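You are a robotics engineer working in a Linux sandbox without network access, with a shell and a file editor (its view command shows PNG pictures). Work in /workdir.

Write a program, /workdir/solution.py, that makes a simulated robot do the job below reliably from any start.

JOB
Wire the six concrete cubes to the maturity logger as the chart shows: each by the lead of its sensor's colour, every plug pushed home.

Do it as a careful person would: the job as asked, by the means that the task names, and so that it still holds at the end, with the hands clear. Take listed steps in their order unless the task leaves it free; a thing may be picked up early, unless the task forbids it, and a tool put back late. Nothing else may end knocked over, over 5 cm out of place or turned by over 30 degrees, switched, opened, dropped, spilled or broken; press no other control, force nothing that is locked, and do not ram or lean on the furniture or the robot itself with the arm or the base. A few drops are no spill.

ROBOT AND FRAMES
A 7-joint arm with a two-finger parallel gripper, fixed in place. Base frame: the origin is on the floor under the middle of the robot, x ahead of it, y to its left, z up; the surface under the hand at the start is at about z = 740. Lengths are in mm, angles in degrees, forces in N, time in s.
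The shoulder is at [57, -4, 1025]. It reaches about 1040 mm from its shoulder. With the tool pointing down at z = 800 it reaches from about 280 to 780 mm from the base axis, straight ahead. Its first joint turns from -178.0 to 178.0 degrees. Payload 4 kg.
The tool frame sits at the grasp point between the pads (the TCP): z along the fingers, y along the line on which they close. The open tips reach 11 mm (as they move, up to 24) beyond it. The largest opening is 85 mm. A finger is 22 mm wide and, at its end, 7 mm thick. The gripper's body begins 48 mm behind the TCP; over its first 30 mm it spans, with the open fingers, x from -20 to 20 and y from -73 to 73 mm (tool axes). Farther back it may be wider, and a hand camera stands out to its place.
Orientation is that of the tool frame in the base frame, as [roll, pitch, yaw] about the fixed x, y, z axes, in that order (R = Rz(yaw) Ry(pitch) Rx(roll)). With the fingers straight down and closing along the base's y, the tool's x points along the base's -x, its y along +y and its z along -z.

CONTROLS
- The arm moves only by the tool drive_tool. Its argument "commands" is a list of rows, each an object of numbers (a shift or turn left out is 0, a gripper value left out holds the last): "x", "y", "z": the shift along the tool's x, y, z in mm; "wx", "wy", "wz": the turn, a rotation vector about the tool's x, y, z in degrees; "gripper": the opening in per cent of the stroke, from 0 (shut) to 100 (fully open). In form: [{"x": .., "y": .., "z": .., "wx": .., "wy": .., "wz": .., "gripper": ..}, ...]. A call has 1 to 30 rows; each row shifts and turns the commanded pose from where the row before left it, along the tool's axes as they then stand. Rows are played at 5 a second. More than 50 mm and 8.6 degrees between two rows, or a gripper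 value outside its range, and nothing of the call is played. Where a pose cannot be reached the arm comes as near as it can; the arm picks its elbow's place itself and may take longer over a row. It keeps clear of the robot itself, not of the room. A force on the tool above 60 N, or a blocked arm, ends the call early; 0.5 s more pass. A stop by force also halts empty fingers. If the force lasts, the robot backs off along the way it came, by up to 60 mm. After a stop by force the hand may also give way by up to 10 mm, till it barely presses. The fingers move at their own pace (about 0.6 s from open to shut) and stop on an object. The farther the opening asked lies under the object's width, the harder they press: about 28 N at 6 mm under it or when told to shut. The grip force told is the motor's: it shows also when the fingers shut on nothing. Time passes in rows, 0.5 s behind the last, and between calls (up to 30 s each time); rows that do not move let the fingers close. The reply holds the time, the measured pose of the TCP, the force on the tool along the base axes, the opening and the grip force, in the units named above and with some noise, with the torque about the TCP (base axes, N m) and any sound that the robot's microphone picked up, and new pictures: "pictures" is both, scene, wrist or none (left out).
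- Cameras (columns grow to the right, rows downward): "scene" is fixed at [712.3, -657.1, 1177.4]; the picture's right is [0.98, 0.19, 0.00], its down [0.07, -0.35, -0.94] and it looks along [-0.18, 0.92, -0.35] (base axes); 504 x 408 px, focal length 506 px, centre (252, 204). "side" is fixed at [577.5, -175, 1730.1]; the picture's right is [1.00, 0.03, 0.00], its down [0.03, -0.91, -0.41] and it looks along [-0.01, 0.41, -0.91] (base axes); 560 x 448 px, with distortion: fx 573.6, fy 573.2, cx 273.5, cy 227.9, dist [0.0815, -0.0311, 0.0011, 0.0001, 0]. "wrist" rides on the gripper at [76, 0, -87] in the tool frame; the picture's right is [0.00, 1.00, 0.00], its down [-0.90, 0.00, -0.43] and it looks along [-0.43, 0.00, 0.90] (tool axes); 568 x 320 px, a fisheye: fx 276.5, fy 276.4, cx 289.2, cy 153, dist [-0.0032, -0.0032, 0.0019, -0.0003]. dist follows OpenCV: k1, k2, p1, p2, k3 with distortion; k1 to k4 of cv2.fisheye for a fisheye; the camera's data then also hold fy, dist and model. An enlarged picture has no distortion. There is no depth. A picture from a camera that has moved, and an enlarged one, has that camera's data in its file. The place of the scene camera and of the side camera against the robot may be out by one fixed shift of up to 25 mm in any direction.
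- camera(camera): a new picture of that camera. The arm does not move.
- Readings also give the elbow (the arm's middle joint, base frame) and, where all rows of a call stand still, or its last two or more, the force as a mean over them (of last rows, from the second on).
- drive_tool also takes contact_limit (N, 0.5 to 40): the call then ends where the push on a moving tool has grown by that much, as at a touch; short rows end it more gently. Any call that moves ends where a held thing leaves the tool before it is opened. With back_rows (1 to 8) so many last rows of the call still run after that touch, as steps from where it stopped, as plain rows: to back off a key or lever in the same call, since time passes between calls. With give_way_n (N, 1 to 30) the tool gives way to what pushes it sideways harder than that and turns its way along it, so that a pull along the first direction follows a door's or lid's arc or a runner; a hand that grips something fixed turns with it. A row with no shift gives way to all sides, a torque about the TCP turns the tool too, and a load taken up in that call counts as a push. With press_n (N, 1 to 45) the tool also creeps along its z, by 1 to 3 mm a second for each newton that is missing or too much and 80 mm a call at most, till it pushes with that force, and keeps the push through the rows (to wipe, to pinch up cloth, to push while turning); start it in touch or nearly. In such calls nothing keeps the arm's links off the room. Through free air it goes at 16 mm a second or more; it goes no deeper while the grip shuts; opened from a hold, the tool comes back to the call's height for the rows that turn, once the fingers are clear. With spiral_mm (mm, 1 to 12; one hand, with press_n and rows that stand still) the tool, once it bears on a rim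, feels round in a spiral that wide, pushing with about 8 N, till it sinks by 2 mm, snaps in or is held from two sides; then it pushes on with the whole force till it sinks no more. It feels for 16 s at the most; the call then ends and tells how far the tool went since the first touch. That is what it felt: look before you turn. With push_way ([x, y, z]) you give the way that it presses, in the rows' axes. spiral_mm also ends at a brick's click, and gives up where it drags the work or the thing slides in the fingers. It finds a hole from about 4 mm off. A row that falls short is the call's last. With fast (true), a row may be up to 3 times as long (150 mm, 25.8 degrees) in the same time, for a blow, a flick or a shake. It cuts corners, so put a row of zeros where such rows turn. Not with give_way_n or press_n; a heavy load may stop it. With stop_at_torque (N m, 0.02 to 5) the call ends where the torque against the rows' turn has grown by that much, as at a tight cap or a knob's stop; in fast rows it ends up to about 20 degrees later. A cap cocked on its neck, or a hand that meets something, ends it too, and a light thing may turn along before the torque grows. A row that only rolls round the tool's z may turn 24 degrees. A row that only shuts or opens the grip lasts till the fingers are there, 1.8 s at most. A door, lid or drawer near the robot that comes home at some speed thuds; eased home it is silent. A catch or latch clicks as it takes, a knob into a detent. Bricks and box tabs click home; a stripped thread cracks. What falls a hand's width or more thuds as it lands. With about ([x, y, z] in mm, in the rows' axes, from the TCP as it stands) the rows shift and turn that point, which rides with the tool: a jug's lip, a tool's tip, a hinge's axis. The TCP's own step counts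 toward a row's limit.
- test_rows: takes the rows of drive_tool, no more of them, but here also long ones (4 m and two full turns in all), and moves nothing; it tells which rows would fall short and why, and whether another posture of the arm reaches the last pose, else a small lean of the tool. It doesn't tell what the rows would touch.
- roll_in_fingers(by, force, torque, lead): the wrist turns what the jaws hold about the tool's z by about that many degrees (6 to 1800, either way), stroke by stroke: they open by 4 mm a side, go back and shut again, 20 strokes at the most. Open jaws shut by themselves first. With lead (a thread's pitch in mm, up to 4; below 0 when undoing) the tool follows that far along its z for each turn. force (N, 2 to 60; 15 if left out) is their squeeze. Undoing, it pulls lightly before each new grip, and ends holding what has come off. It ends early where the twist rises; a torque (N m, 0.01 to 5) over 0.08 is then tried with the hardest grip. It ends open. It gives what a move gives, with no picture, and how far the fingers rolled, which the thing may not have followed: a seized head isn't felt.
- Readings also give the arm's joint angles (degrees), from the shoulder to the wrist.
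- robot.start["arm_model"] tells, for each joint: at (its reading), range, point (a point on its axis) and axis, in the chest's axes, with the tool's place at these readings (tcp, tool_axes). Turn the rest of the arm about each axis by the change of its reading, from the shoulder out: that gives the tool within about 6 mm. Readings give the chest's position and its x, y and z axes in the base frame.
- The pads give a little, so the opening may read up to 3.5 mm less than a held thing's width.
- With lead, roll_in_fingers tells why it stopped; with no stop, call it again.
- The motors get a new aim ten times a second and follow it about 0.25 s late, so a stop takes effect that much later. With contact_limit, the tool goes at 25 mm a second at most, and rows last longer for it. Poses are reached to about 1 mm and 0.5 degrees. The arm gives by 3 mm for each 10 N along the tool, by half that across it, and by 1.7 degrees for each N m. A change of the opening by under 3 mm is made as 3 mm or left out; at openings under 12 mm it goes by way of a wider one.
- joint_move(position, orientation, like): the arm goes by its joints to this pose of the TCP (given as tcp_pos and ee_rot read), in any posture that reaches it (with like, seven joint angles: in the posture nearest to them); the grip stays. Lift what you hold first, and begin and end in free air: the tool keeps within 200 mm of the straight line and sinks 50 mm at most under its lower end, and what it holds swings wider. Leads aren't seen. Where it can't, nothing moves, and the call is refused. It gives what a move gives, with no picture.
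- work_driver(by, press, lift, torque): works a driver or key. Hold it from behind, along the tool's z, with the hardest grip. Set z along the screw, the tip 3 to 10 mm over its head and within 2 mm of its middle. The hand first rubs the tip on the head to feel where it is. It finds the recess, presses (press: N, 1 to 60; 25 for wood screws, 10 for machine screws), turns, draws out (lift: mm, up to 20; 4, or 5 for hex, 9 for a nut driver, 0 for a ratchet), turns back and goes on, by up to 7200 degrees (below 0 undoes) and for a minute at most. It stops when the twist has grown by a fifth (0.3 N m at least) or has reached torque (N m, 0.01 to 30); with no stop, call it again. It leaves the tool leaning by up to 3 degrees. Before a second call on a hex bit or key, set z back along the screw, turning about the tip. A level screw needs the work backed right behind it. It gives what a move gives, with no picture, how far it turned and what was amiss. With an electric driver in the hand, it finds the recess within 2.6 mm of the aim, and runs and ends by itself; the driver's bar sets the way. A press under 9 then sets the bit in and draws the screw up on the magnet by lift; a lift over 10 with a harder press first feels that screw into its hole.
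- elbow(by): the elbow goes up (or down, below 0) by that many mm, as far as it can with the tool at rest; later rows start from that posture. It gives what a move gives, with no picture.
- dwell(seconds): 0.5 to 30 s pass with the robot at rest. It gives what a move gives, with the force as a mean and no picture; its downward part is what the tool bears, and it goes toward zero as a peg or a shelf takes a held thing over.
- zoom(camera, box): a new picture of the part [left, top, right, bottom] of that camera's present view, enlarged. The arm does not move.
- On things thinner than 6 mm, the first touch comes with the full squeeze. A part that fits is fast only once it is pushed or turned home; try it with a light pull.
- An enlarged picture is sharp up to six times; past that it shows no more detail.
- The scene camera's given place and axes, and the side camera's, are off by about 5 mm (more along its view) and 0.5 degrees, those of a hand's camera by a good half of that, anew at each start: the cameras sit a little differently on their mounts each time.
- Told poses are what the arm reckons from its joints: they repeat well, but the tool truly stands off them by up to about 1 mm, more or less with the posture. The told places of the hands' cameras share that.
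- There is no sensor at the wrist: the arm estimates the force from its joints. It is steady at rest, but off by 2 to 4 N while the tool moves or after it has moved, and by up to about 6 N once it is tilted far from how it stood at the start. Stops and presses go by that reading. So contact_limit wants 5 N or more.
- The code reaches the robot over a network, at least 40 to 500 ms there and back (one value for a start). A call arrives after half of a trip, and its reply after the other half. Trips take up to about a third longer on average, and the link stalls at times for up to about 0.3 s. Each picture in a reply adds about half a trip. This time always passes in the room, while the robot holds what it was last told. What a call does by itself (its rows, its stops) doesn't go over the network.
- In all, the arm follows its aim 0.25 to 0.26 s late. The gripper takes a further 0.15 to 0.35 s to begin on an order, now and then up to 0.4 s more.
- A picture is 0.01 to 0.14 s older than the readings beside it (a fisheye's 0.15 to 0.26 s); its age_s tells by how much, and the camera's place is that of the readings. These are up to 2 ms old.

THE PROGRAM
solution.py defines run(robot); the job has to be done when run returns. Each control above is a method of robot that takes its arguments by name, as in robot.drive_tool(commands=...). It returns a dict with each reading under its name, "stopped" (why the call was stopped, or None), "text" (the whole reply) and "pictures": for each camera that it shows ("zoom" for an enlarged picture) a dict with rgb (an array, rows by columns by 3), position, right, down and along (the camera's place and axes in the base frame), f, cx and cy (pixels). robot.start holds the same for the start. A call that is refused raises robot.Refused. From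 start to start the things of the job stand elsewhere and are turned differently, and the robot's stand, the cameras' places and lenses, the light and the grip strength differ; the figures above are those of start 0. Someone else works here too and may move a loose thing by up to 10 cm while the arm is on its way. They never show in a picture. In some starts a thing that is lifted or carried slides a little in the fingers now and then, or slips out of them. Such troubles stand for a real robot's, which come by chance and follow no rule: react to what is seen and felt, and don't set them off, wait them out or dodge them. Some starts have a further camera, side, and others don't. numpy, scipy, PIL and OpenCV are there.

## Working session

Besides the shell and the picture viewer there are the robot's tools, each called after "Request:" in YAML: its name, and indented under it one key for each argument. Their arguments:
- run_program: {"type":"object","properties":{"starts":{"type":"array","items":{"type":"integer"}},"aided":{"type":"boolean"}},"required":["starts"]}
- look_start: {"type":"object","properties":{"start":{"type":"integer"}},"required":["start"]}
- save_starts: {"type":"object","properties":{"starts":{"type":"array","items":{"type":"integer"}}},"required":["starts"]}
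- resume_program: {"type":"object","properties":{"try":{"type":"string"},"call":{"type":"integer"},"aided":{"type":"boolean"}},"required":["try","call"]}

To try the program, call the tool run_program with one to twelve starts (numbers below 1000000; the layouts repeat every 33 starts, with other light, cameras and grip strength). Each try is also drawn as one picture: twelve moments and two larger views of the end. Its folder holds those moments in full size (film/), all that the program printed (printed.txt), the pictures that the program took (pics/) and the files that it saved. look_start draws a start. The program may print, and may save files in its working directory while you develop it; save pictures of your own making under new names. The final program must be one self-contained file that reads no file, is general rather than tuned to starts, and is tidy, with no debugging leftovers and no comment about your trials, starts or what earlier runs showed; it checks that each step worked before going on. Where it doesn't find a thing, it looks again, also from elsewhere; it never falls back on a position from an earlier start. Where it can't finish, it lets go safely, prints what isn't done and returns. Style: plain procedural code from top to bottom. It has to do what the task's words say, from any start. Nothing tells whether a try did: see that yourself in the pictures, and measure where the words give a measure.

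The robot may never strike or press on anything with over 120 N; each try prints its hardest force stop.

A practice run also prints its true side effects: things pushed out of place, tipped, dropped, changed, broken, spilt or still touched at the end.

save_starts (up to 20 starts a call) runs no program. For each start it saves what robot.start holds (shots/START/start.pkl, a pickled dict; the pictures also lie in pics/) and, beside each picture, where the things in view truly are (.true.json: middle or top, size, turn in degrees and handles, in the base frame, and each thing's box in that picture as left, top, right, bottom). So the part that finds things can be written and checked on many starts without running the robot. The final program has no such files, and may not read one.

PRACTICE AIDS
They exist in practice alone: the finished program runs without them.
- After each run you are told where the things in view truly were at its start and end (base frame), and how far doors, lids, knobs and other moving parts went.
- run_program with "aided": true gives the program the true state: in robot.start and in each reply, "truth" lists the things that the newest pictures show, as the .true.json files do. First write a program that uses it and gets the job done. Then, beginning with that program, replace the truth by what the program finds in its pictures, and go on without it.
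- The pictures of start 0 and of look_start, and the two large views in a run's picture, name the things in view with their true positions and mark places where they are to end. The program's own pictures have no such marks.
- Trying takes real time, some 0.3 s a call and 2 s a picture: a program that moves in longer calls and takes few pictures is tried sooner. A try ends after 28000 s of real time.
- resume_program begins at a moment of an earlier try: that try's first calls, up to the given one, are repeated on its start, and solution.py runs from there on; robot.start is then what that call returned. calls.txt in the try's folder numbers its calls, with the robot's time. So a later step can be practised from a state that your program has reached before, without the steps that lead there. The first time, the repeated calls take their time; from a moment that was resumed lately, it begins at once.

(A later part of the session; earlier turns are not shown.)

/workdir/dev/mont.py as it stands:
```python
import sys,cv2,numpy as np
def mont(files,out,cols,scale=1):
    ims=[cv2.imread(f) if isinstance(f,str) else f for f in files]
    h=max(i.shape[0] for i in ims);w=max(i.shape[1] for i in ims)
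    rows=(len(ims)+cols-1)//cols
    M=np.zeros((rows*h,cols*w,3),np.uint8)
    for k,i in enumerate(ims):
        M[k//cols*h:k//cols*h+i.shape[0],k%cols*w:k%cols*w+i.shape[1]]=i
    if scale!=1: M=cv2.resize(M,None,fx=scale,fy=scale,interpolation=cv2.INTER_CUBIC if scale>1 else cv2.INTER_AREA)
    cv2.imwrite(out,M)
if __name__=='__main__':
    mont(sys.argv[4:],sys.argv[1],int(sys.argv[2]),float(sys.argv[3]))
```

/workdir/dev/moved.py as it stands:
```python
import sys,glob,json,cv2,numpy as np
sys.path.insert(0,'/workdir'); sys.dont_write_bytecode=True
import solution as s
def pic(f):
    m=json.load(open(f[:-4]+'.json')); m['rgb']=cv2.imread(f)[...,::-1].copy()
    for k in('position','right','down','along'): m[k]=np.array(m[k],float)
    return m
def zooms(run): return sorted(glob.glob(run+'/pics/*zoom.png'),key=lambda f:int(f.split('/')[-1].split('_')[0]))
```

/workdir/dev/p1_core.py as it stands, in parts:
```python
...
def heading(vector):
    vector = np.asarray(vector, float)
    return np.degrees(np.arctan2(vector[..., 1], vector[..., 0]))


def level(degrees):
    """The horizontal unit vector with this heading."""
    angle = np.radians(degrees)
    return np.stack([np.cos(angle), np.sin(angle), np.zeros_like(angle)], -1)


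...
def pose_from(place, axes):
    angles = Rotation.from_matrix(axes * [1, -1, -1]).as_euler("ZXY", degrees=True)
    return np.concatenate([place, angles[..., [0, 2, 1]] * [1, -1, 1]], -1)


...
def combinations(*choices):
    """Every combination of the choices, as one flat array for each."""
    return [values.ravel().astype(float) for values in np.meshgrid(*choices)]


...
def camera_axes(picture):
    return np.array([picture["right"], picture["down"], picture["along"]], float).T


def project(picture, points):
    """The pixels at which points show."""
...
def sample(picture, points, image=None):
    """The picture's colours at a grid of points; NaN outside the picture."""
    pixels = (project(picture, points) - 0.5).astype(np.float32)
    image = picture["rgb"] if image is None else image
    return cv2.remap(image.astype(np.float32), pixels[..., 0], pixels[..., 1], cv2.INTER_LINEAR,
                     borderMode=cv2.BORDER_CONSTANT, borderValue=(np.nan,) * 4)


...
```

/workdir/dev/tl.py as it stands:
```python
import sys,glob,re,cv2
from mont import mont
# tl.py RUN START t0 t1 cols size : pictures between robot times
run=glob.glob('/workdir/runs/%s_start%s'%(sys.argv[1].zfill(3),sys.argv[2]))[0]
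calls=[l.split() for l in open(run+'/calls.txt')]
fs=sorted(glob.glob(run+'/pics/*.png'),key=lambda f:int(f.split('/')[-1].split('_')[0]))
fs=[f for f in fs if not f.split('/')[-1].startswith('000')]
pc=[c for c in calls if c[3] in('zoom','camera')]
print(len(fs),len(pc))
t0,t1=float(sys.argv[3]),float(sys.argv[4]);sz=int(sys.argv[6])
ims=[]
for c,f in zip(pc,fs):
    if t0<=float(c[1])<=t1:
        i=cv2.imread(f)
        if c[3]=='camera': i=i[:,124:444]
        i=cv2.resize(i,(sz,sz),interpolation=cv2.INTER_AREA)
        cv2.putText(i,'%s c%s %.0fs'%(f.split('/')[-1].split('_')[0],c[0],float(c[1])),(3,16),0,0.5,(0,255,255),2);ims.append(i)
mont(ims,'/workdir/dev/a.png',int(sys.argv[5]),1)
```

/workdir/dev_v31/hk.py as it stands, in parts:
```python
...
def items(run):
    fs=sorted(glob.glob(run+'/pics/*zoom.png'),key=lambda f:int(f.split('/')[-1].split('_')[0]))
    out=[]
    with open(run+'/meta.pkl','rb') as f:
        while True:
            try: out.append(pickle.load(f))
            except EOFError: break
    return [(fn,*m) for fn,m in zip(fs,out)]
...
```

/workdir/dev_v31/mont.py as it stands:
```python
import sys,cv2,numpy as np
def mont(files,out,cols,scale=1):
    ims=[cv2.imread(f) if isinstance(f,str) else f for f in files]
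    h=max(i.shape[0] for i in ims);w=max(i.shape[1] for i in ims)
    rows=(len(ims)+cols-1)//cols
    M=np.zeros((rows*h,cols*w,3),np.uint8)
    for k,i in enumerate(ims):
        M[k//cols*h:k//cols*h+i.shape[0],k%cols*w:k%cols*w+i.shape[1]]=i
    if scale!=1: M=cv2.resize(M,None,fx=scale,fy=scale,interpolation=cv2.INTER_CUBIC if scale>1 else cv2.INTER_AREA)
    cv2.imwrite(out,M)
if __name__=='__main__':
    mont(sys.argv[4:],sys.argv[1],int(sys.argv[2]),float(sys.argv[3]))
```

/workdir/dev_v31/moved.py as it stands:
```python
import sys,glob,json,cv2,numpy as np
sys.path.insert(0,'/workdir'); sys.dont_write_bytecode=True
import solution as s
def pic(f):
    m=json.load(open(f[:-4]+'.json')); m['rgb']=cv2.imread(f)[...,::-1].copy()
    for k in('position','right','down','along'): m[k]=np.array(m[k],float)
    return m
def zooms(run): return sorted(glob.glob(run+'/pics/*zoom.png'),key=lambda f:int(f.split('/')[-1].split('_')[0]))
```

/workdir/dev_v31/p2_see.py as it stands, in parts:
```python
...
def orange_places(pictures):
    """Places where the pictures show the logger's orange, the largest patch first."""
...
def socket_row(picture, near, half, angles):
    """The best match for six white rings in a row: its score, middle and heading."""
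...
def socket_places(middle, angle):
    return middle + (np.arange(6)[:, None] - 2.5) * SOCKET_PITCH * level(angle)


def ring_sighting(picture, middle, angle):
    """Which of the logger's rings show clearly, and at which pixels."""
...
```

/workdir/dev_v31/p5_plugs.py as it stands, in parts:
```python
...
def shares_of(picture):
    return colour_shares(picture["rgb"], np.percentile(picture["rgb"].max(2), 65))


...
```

View /workdir/dev/b.png

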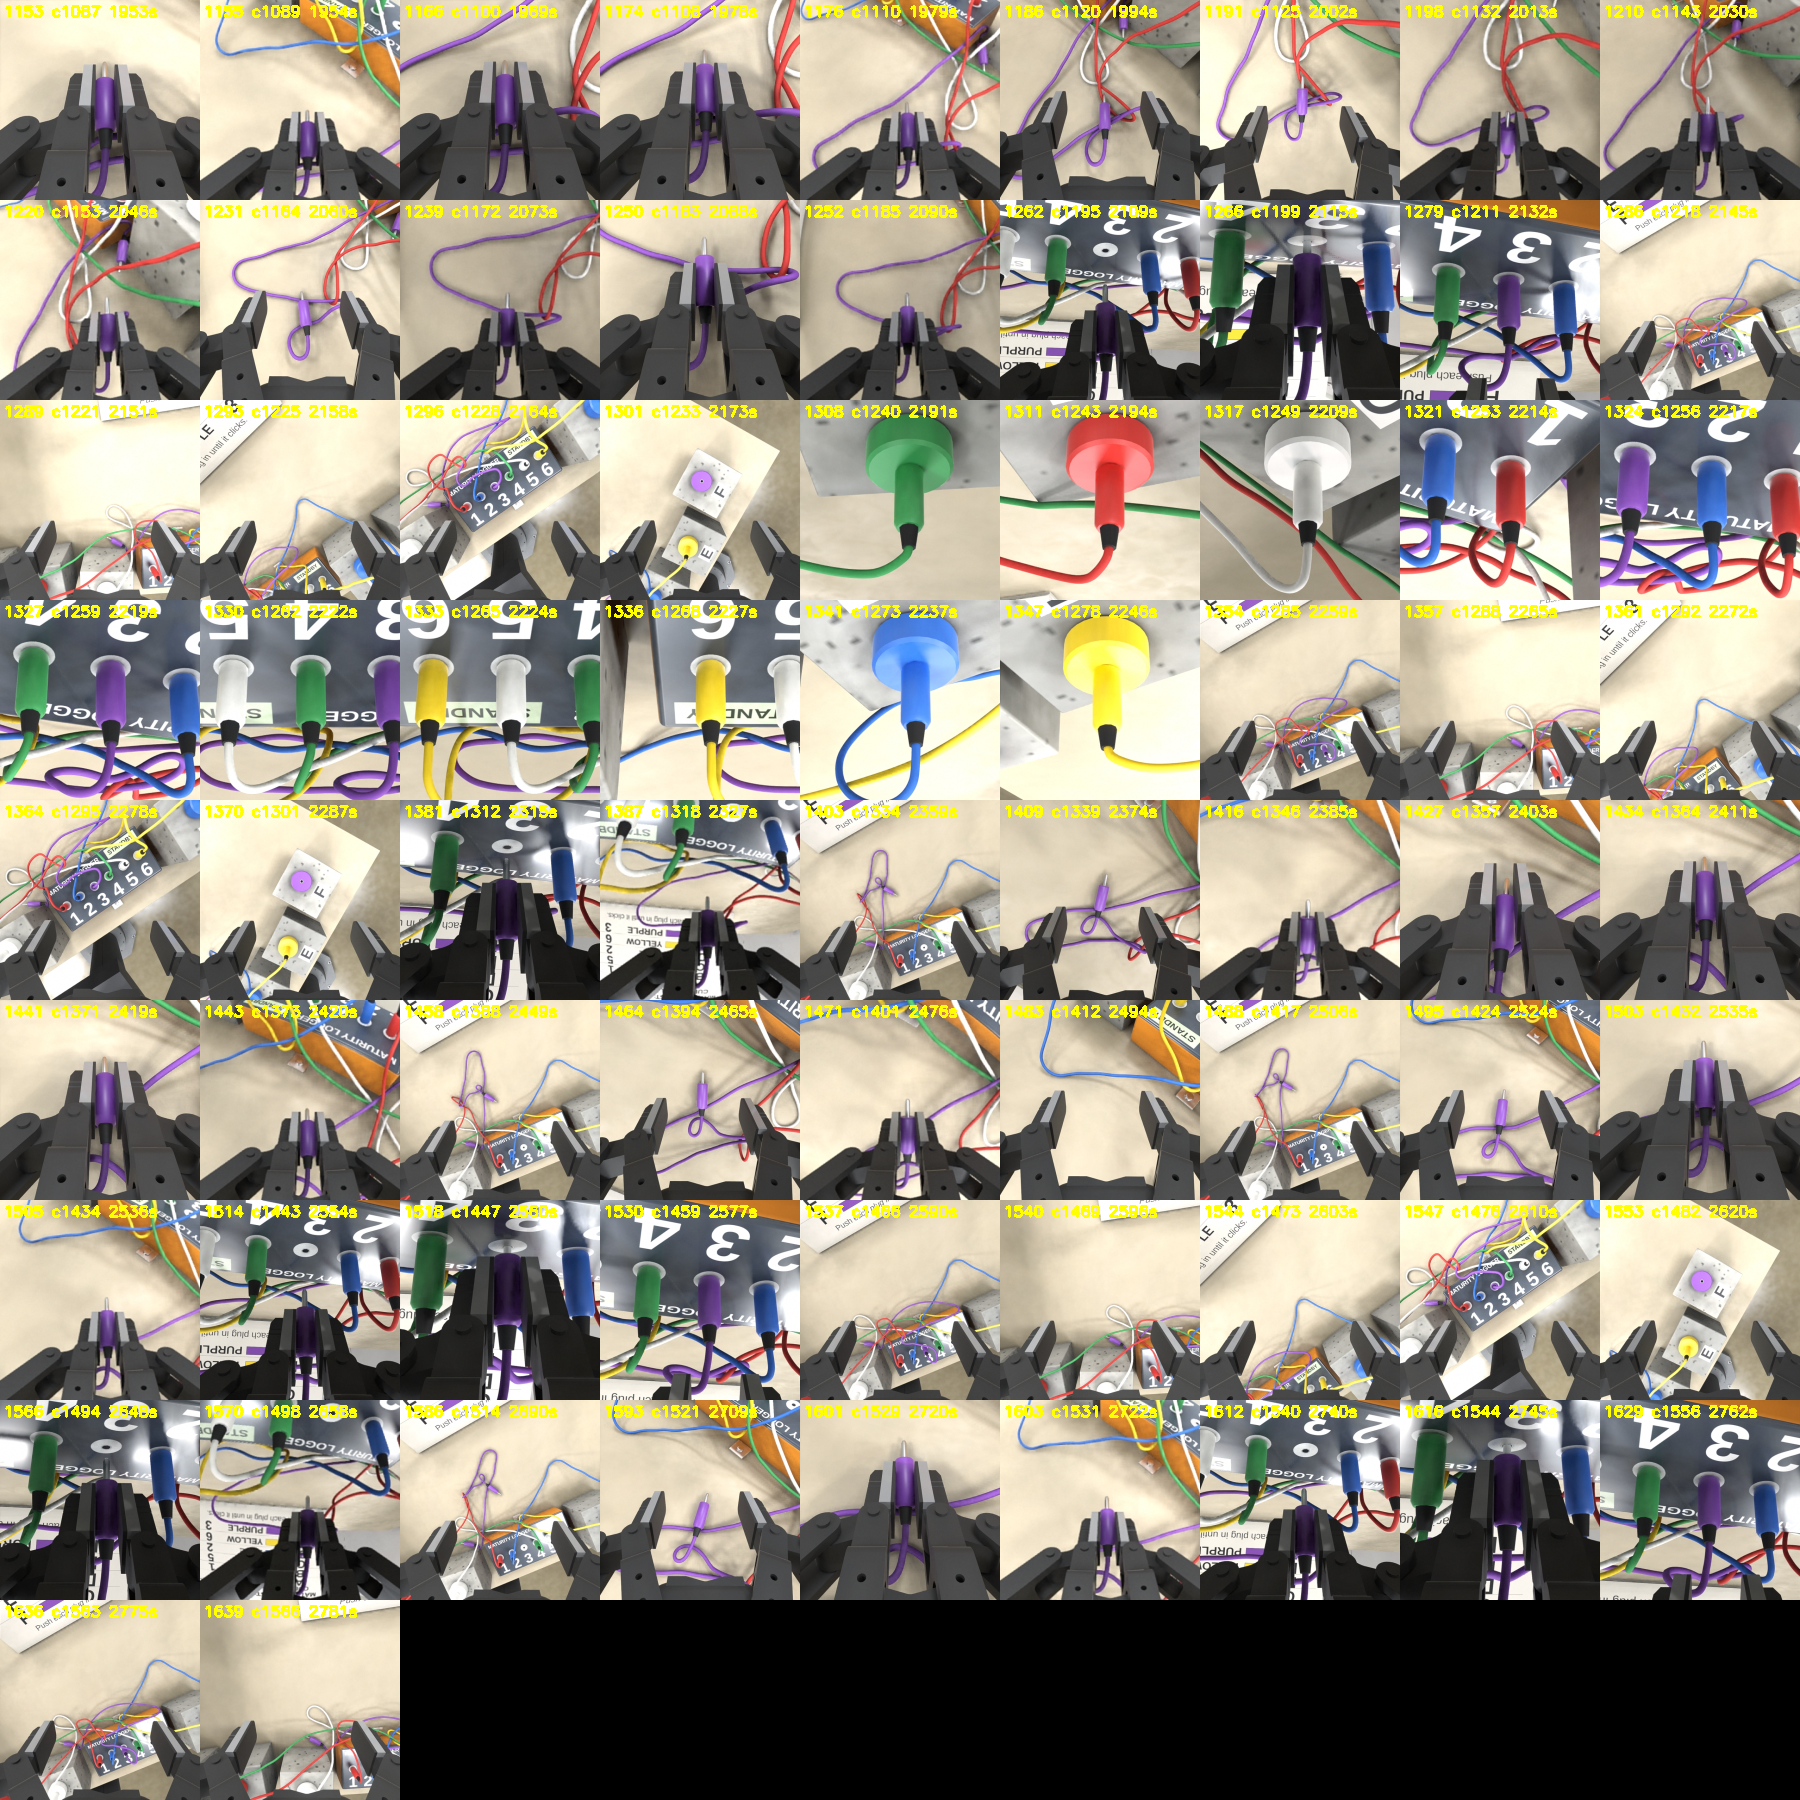

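View /workdir/dev/a.png

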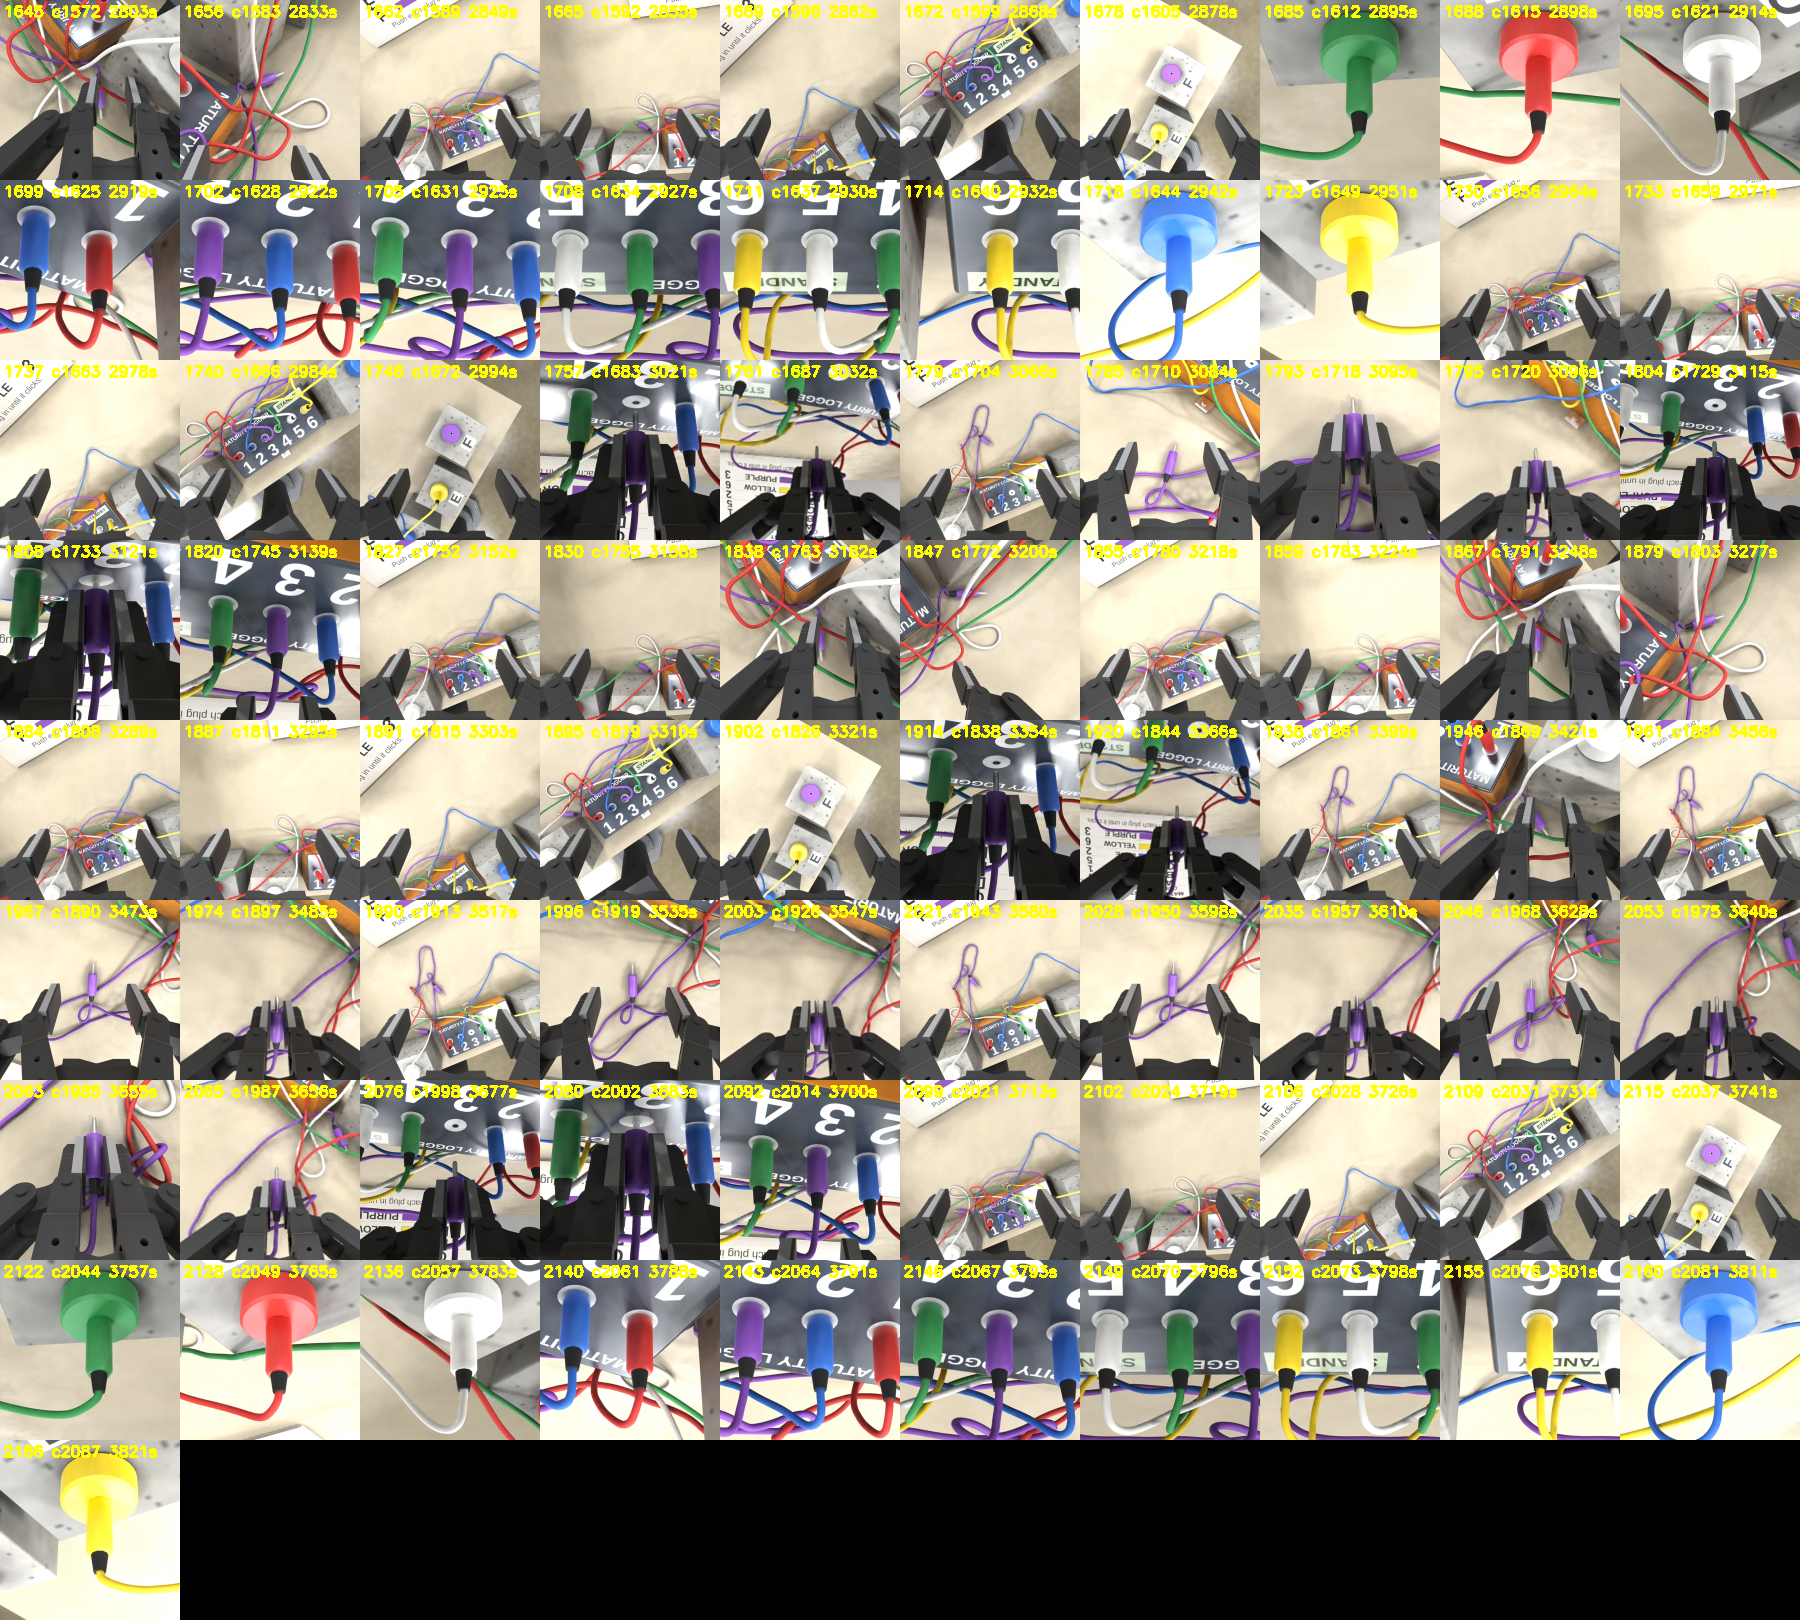

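```bash
cd /workdir/dev; export PYTHONDONTWRITEBYTECODE=1; cat > cg.py <<'E'
import sys,glob,cv2,numpy as np
from moved import pic,s
from mont import mont
ims=[]
for a in sys.argv[1:]:
    run=glob.glob('/workdir/runs/%s_start%s'%tuple(a.split(':')))[0]
    fs=sorted(glob.glob(run+'/pics/*wrist.png'),key=lambda f:int(f.split('/')[-1].split('_')[0]))
    p0=pic(fs[0]); 
    A=s.camera_axes(p0); T=np.diag([-1,1,-1.]); CT=T.T@A
    for f in fs[1:]:
        p=pic(f); axes=s.camera_axes(p)@CT.T; tcp=p['position']-axes@s.CAMERA_PLACE
        across,along=s.combinations(np.arange(-13,14),np.arange(-42,21))
        pts=(np.c_[0*along+11,across,along]@axes.T+tcp)[None]; sh=s.shares_of(p)
        cnt={c:int(((s.sample(p,pts,sh[c])>0.5)&((along<-24)|(c!='white'))).sum()) for c in s.COLOURS}
        own=max(cnt,key=cnt.get); big={c:n for c,n in cnt.items() if n>50}
        print(a,f.split('/')[-1],np.round(tcp),round(s.pose_from(tcp,axes)[4]),big)
        if len(big)>1:
            i=p['rgb'][...,::-1].copy(); px=s.project(p,pts[0]); cv2.polylines(i,[cv2.convexHull(np.int32(px))],True,(0,255,255),1)
            i=cv2.resize(i[110:320,200:380],None,fx=1.4,fy=1.4); cv2.putText(i,a[4:]+' '+f.split('/')[-1][:-10]+' '+''.join(c[0] for c in big),(3,16),0,0.6,(255,0,255),2); ims.append(i)
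if ims: mont(ims,'/workdir/dev/a.png',7,1)
E
python3 cg.py 035:356 035:341 035:347 | awk '{print}' | grep "," | grep -v "{'[a-z]*': [0-9]*}$"; sed -n 985,1016p ../runs/035_start356/calls.txt | tr '\n' ';'
```

```text
035:356 657_wrist.png [ 605. -320.  800.] 10 {'red': 273, 'purple': 53}
035:347 741_wrist.png [763. 362. 801.] -30 {'red': 238, 'blue': 59}
035:347 1070_wrist.png [611. 184. 869.] -40 {'yellow': 148, 'white': 104}
035:347 1097_wrist.png [529. 355. 801.] 0 {'red': 114, 'yellow': 297}
035:347 1332_wrist.png [611. 184. 869.] -40 {'yellow': 143, 'white': 109}
035:347 1523_wrist.png [613. 185. 869.] -41 {'yellow': 147, 'white': 111}
035:347 2063_wrist.png [611. 184. 865.] -42 {'yellow': 145, 'white': 111}
985 1773.9 s joint_move;986 1775.3 s joint_move;987 1776.4 s joint_move;988 1778.3 s joint_move;989 1784.5 s drive_tool;990 1785.3 s drive_tool;991 1787.8 s drive_tool;992 1789.5 s drive_tool;993 1793.1 s drive_tool;994 1794.1 s dwell;995 1794.2 s zoom;996 1799.2 s drive_tool;997 1803.0 s drive_tool;998 1804.3 s drive_tool;999 1804.4 s camera;1000 1807.7 s joint_move;1001 1808.8 s joint_move;1002 1809.9 s joint_move;1003 1811.7 s joint_move;1004 1813.6 s joint_move;1005 1816.4 s joint_move;1006 1818.2 s joint_move;1007 1819.9 s drive_tool;1008 1821.4 s drive_tool;1009 1823.0 s drive_tool;1010 1824.5 s drive_tool;1011 1831.8 s joint_move;1012 1833.8 s joint_move;1013 1835.6 s drive_tool;1014 1836.6 s dwell;1015 1836.7 s zoom;1016 1841.9 s drive_tool;
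```

View /workdir/dev/a.png

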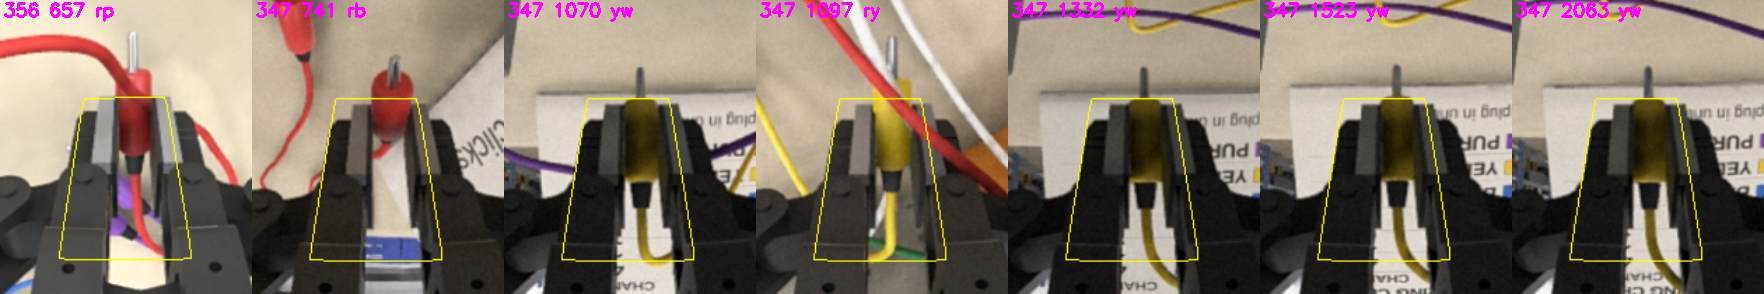

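```bash
cd /workdir/dev; export PYTHONDONTWRITEBYTECODE=1; python3 cg.py 035:356 035:341 035:347 034:268 034:287 034:301 034:263 | grep " 8[5-9][0-9].\]\| 9[0-9][0-9].\]"; python3 tl.py 35 341 1100 2200 10 180; cp a.png b.png; python3 tl.py 35 341 2200 3400 10 180
```

```text
035:356 800_wrist.png [ 413. -210.  868.] -41 {'white': 80}
035:356 1063_wrist.png [ 414. -210.  870.] -41 {'white': 113}
035:356 1387_wrist.png [ 413. -210.  870.] -40 {'white': 118}
035:356 1570_wrist.png [ 413. -209.  867.] -42 {'white': 119}
035:356 1761_wrist.png [ 413. -210.  868.] -41 {'white': 112}
035:356 1920_wrist.png [ 413. -209.  870.] -42 {'white': 119}
035:341 507_wrist.png [210. 453. 934.] -41 {'white': 67}
035:341 706_wrist.png [210. 453. 934.] -42 {'white': 72}
035:341 803_wrist.png [554.  96. 868.] -43 {'white': 125}
035:341 1752_wrist.png [484. 169. 868.] -41 {'white': 164}
035:347 1070_wrist.png [611. 184. 869.] -40 {'yellow': 148, 'white': 104}
035:347 1332_wrist.png [611. 184. 869.] -40 {'yellow': 143, 'white': 109}
035:347 1523_wrist.png [613. 185. 869.] -41 {'yellow': 147, 'white': 111}
035:347 2063_wrist.png [611. 184. 865.] -42 {'yellow': 145, 'white': 111}
034:268 1000_wrist.png [ 411. -419.  866.] -41 {}
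034:268 1144_wrist.png [ 411. -419.  867.] -40 {}
034:268 1291_wrist.png [ 409. -420.  866.] -44 {}
034:268 1421_wrist.png [ 411. -419.  867.] -42 {}
034:287 1043_wrist.png [429. 225. 874.] -41 {'red': 69, 'white': 113}
034:287 1094_wrist.png [237. 384. 932.] -40 {'red': 147, 'white': 74}
317 317
317 317
```

View /workdir/dev/b.png

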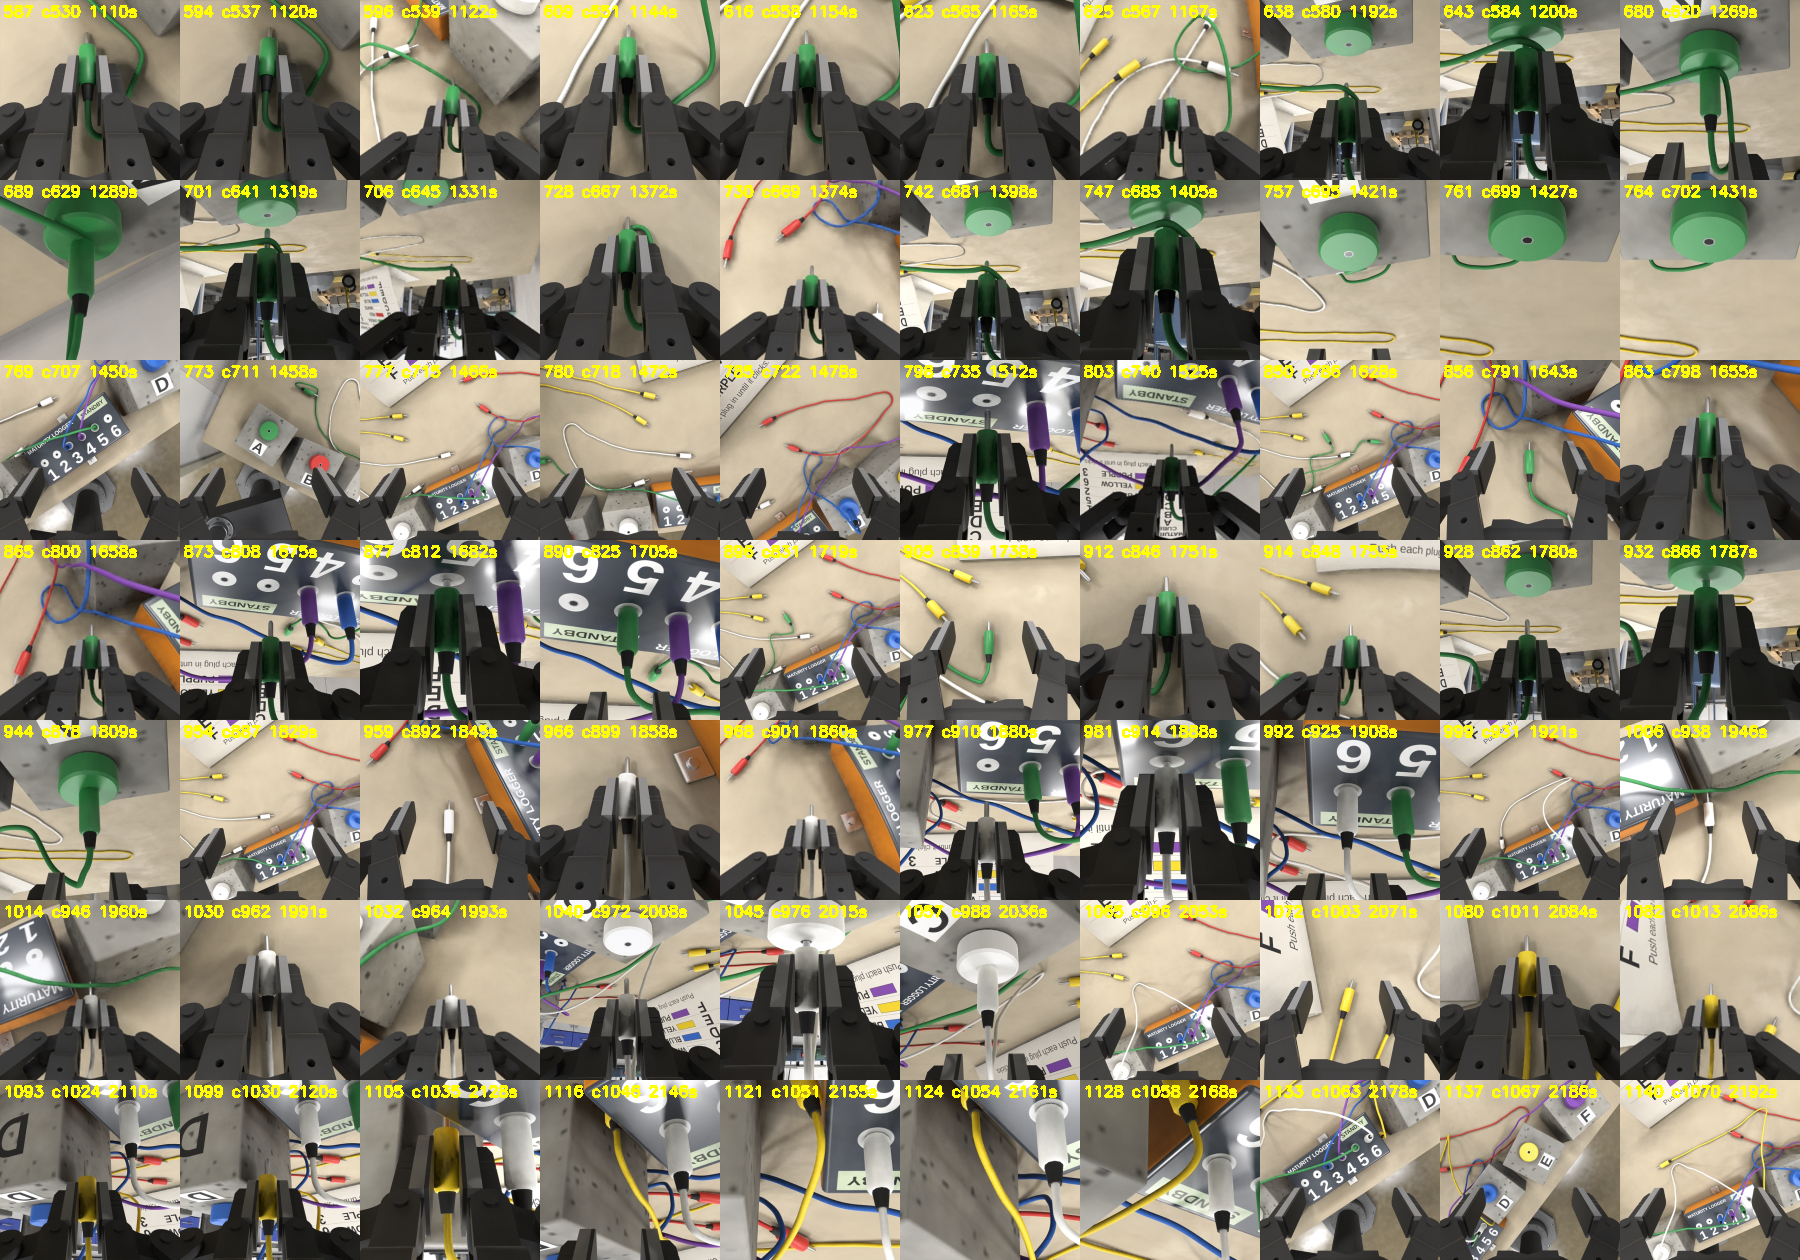

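View /workdir/dev/a.png

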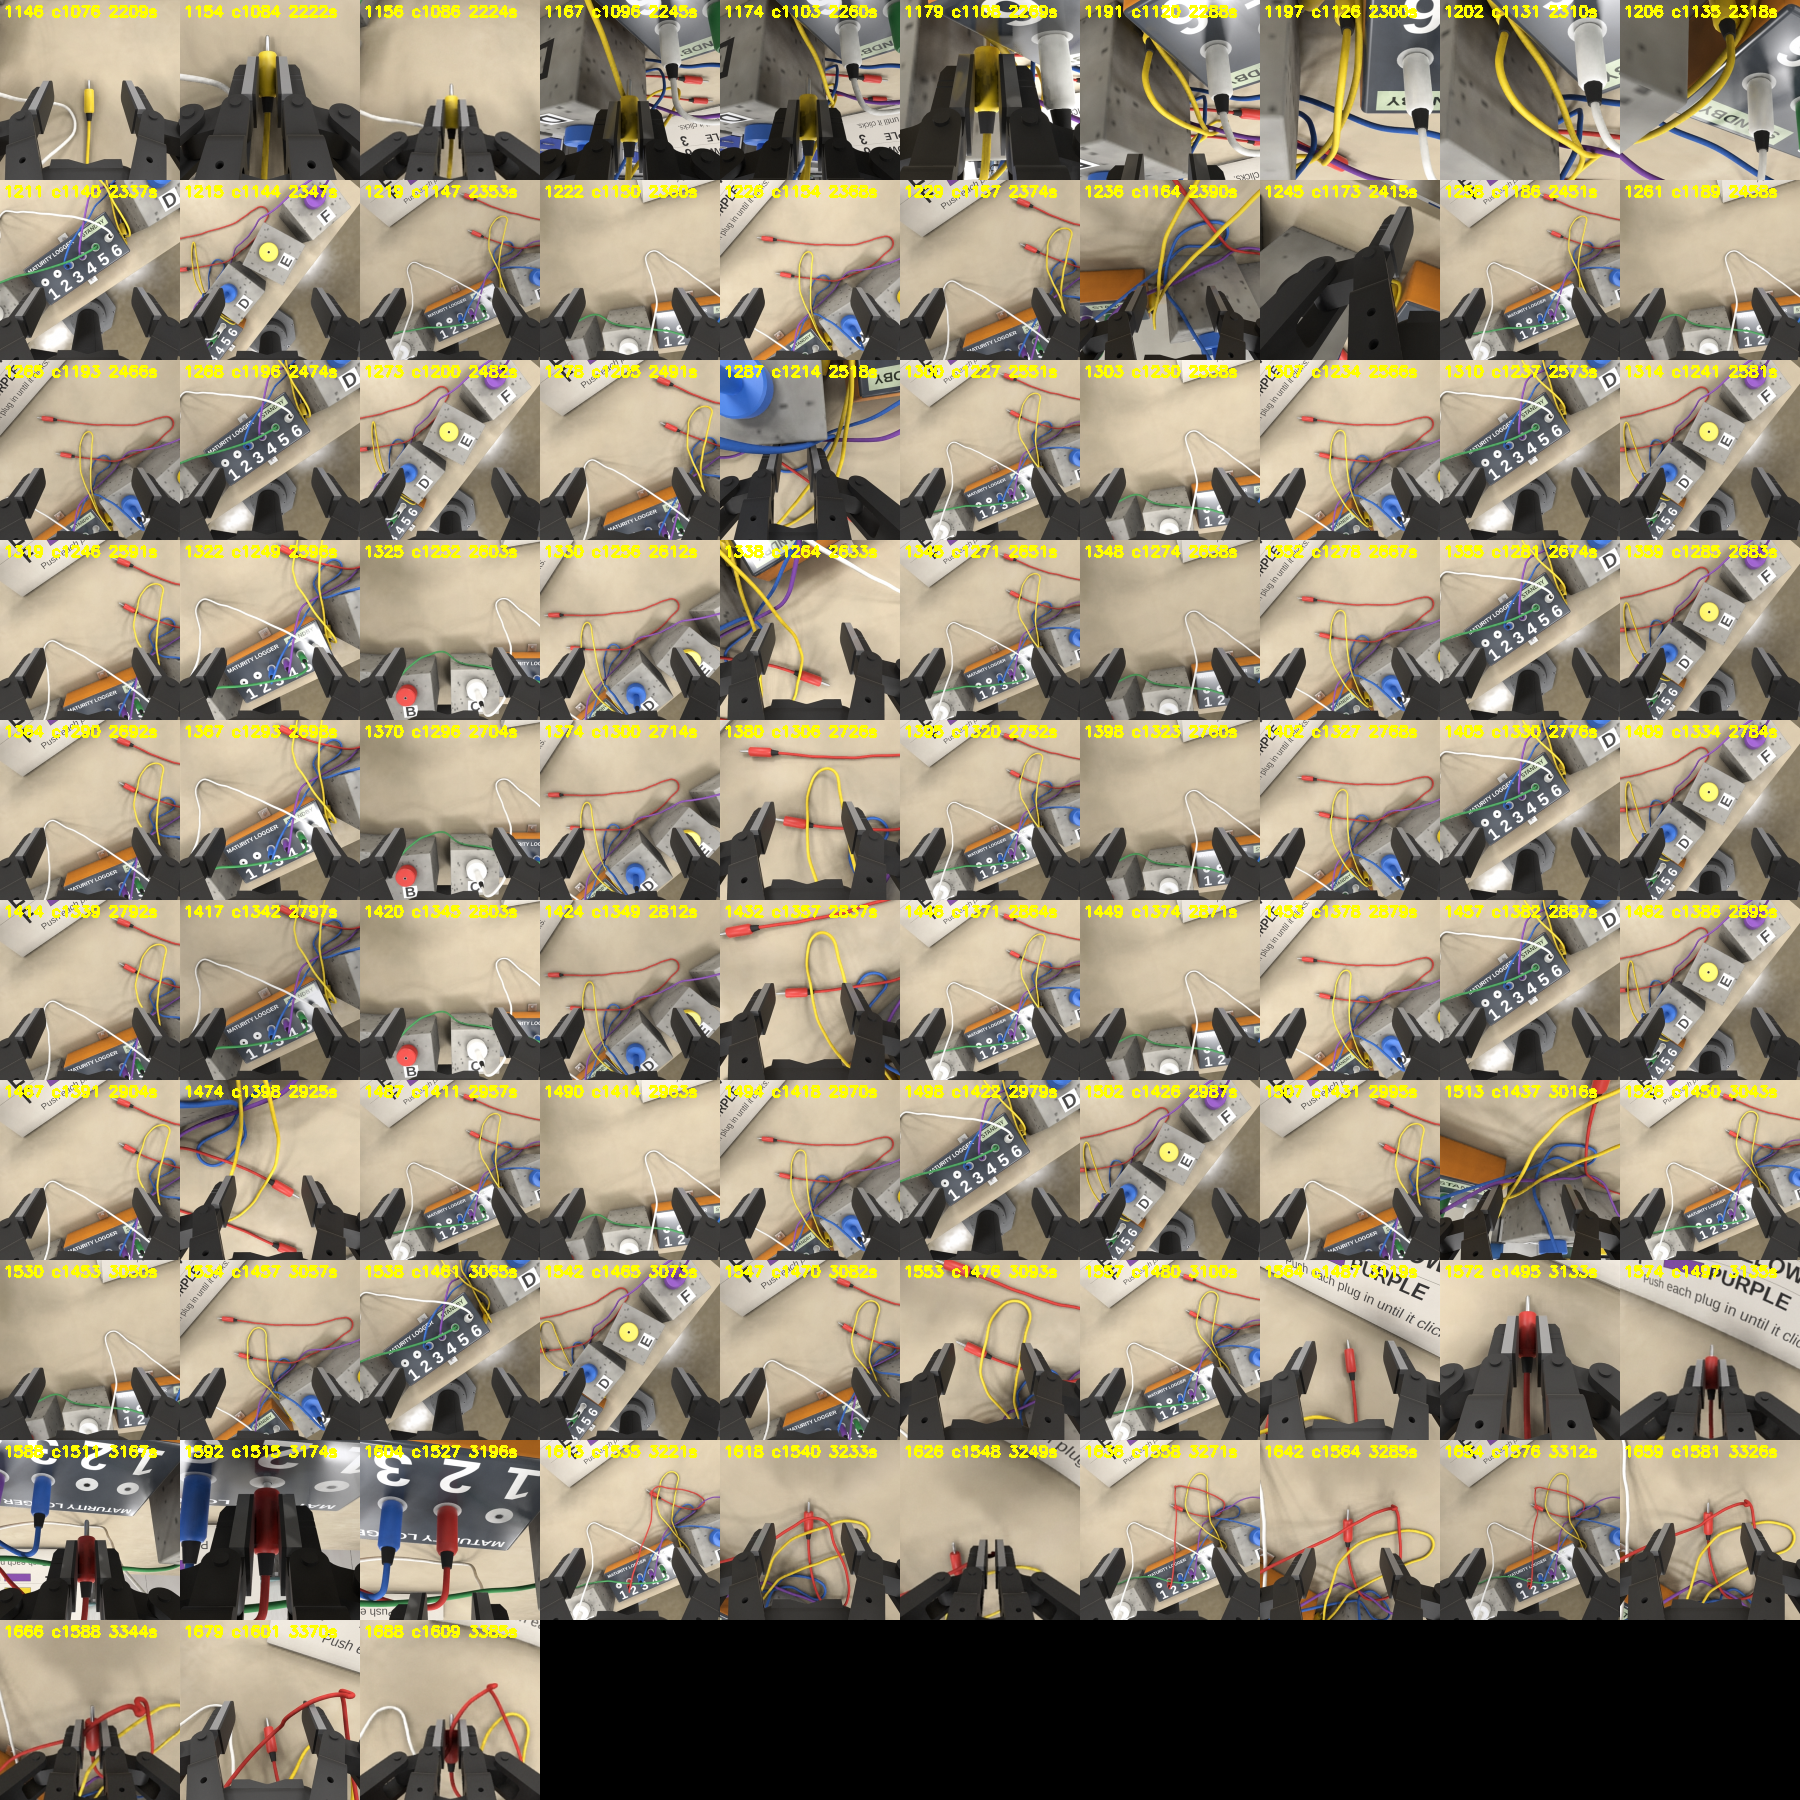

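```bash
cd /workdir/dev; export PYTHONDONTWRITEBYTECODE=1; cat > lg.py <<'E'
import sys,glob,cv2,numpy as np,pickle
from moved import pic,zooms,s
from mont import mont
run='/workdir/runs/035_start341'
fs=zooms(run)[:8]; ps=[pic(f) for f in fs]
print([f.split('/')[-1] for f in fs])
st={n:pic(run+'/pics/000_%s.png'%n) for n in('scene','wrist')}
try: st['side']=pic(run+'/pics/000_side.png')
except Exception as e: print('no side')
pl=s.orange_places(st.values())[:3]; print(pl)
place=pl[0]+50*s.level(s.heading(pl[0]))
sc,mid,ang=s.socket_row(ps[0],place,260,np.arange(0,180,1.5)); print(sc,mid,ang)
ims=[]
for p in ps[:7]:
    print(s.socket_row(p,mid,160,[ang]), s.ring_sighting(p,mid,ang)[1])
    i=p['rgb'][...,::-1].copy()
    for q in s.project(p,s.socket_places(mid,ang)): cv2.circle(i,tuple(np.int32(q)),4,(0,0,255),-1)
    ims.append(cv2.resize(i,(450,450)))
mont(ims,'/workdir/dev/a.png',4,1)
E
python3 lg.py
```

```text
['005_zoom.png', '009_zoom.png', '014_zoom.png', '020_zoom.png', '028_zoom.png', '034_zoom.png', '040_zoom.png', '048_zoom.png']
[array([513.55065633,  20.16037222, 765.65      ]), array([543.43779198,  -7.34838215, 765.65      ])]
0.8132836 [511.51217333  84.12170314 791.3       ] 135.0
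(np.float32(0.8132836), array([511.51217333,  84.12170314, 791.3       ]), np.float64(135.0)) [1, 2, 3, 4, 5]
(np.float32(0.9627717), array([488.51217333, 108.12170314, 791.3       ]), np.float64(135.0)) [1, 2, 3, 4, 5]
(np.float32(0.888573), array([489.51217333, 104.12170314, 791.3       ]), np.float64(135.0)) [1, 2, 3, 4, 5]
(np.float32(0.9583027), array([489.51217333, 106.12170314, 791.3       ]), np.float64(135.0)) [1, 2, 3, 4, 5]
(np.float32(0.91381186), array([487.51217333, 108.12170314, 791.3       ]), np.float64(135.0)) [1, 2, 3, 4, 5]
(np.float32(0.7984657), array([488.51217333, 107.12170314, 791.3       ]), np.float64(135.0)) [1, 2, 3, 4, 5]
(np.float32(0.95098037), array([486.51217333, 107.12170314, 791.3       ]), np.float64(135.0)) [1, 2, 3, 4, 5]
```

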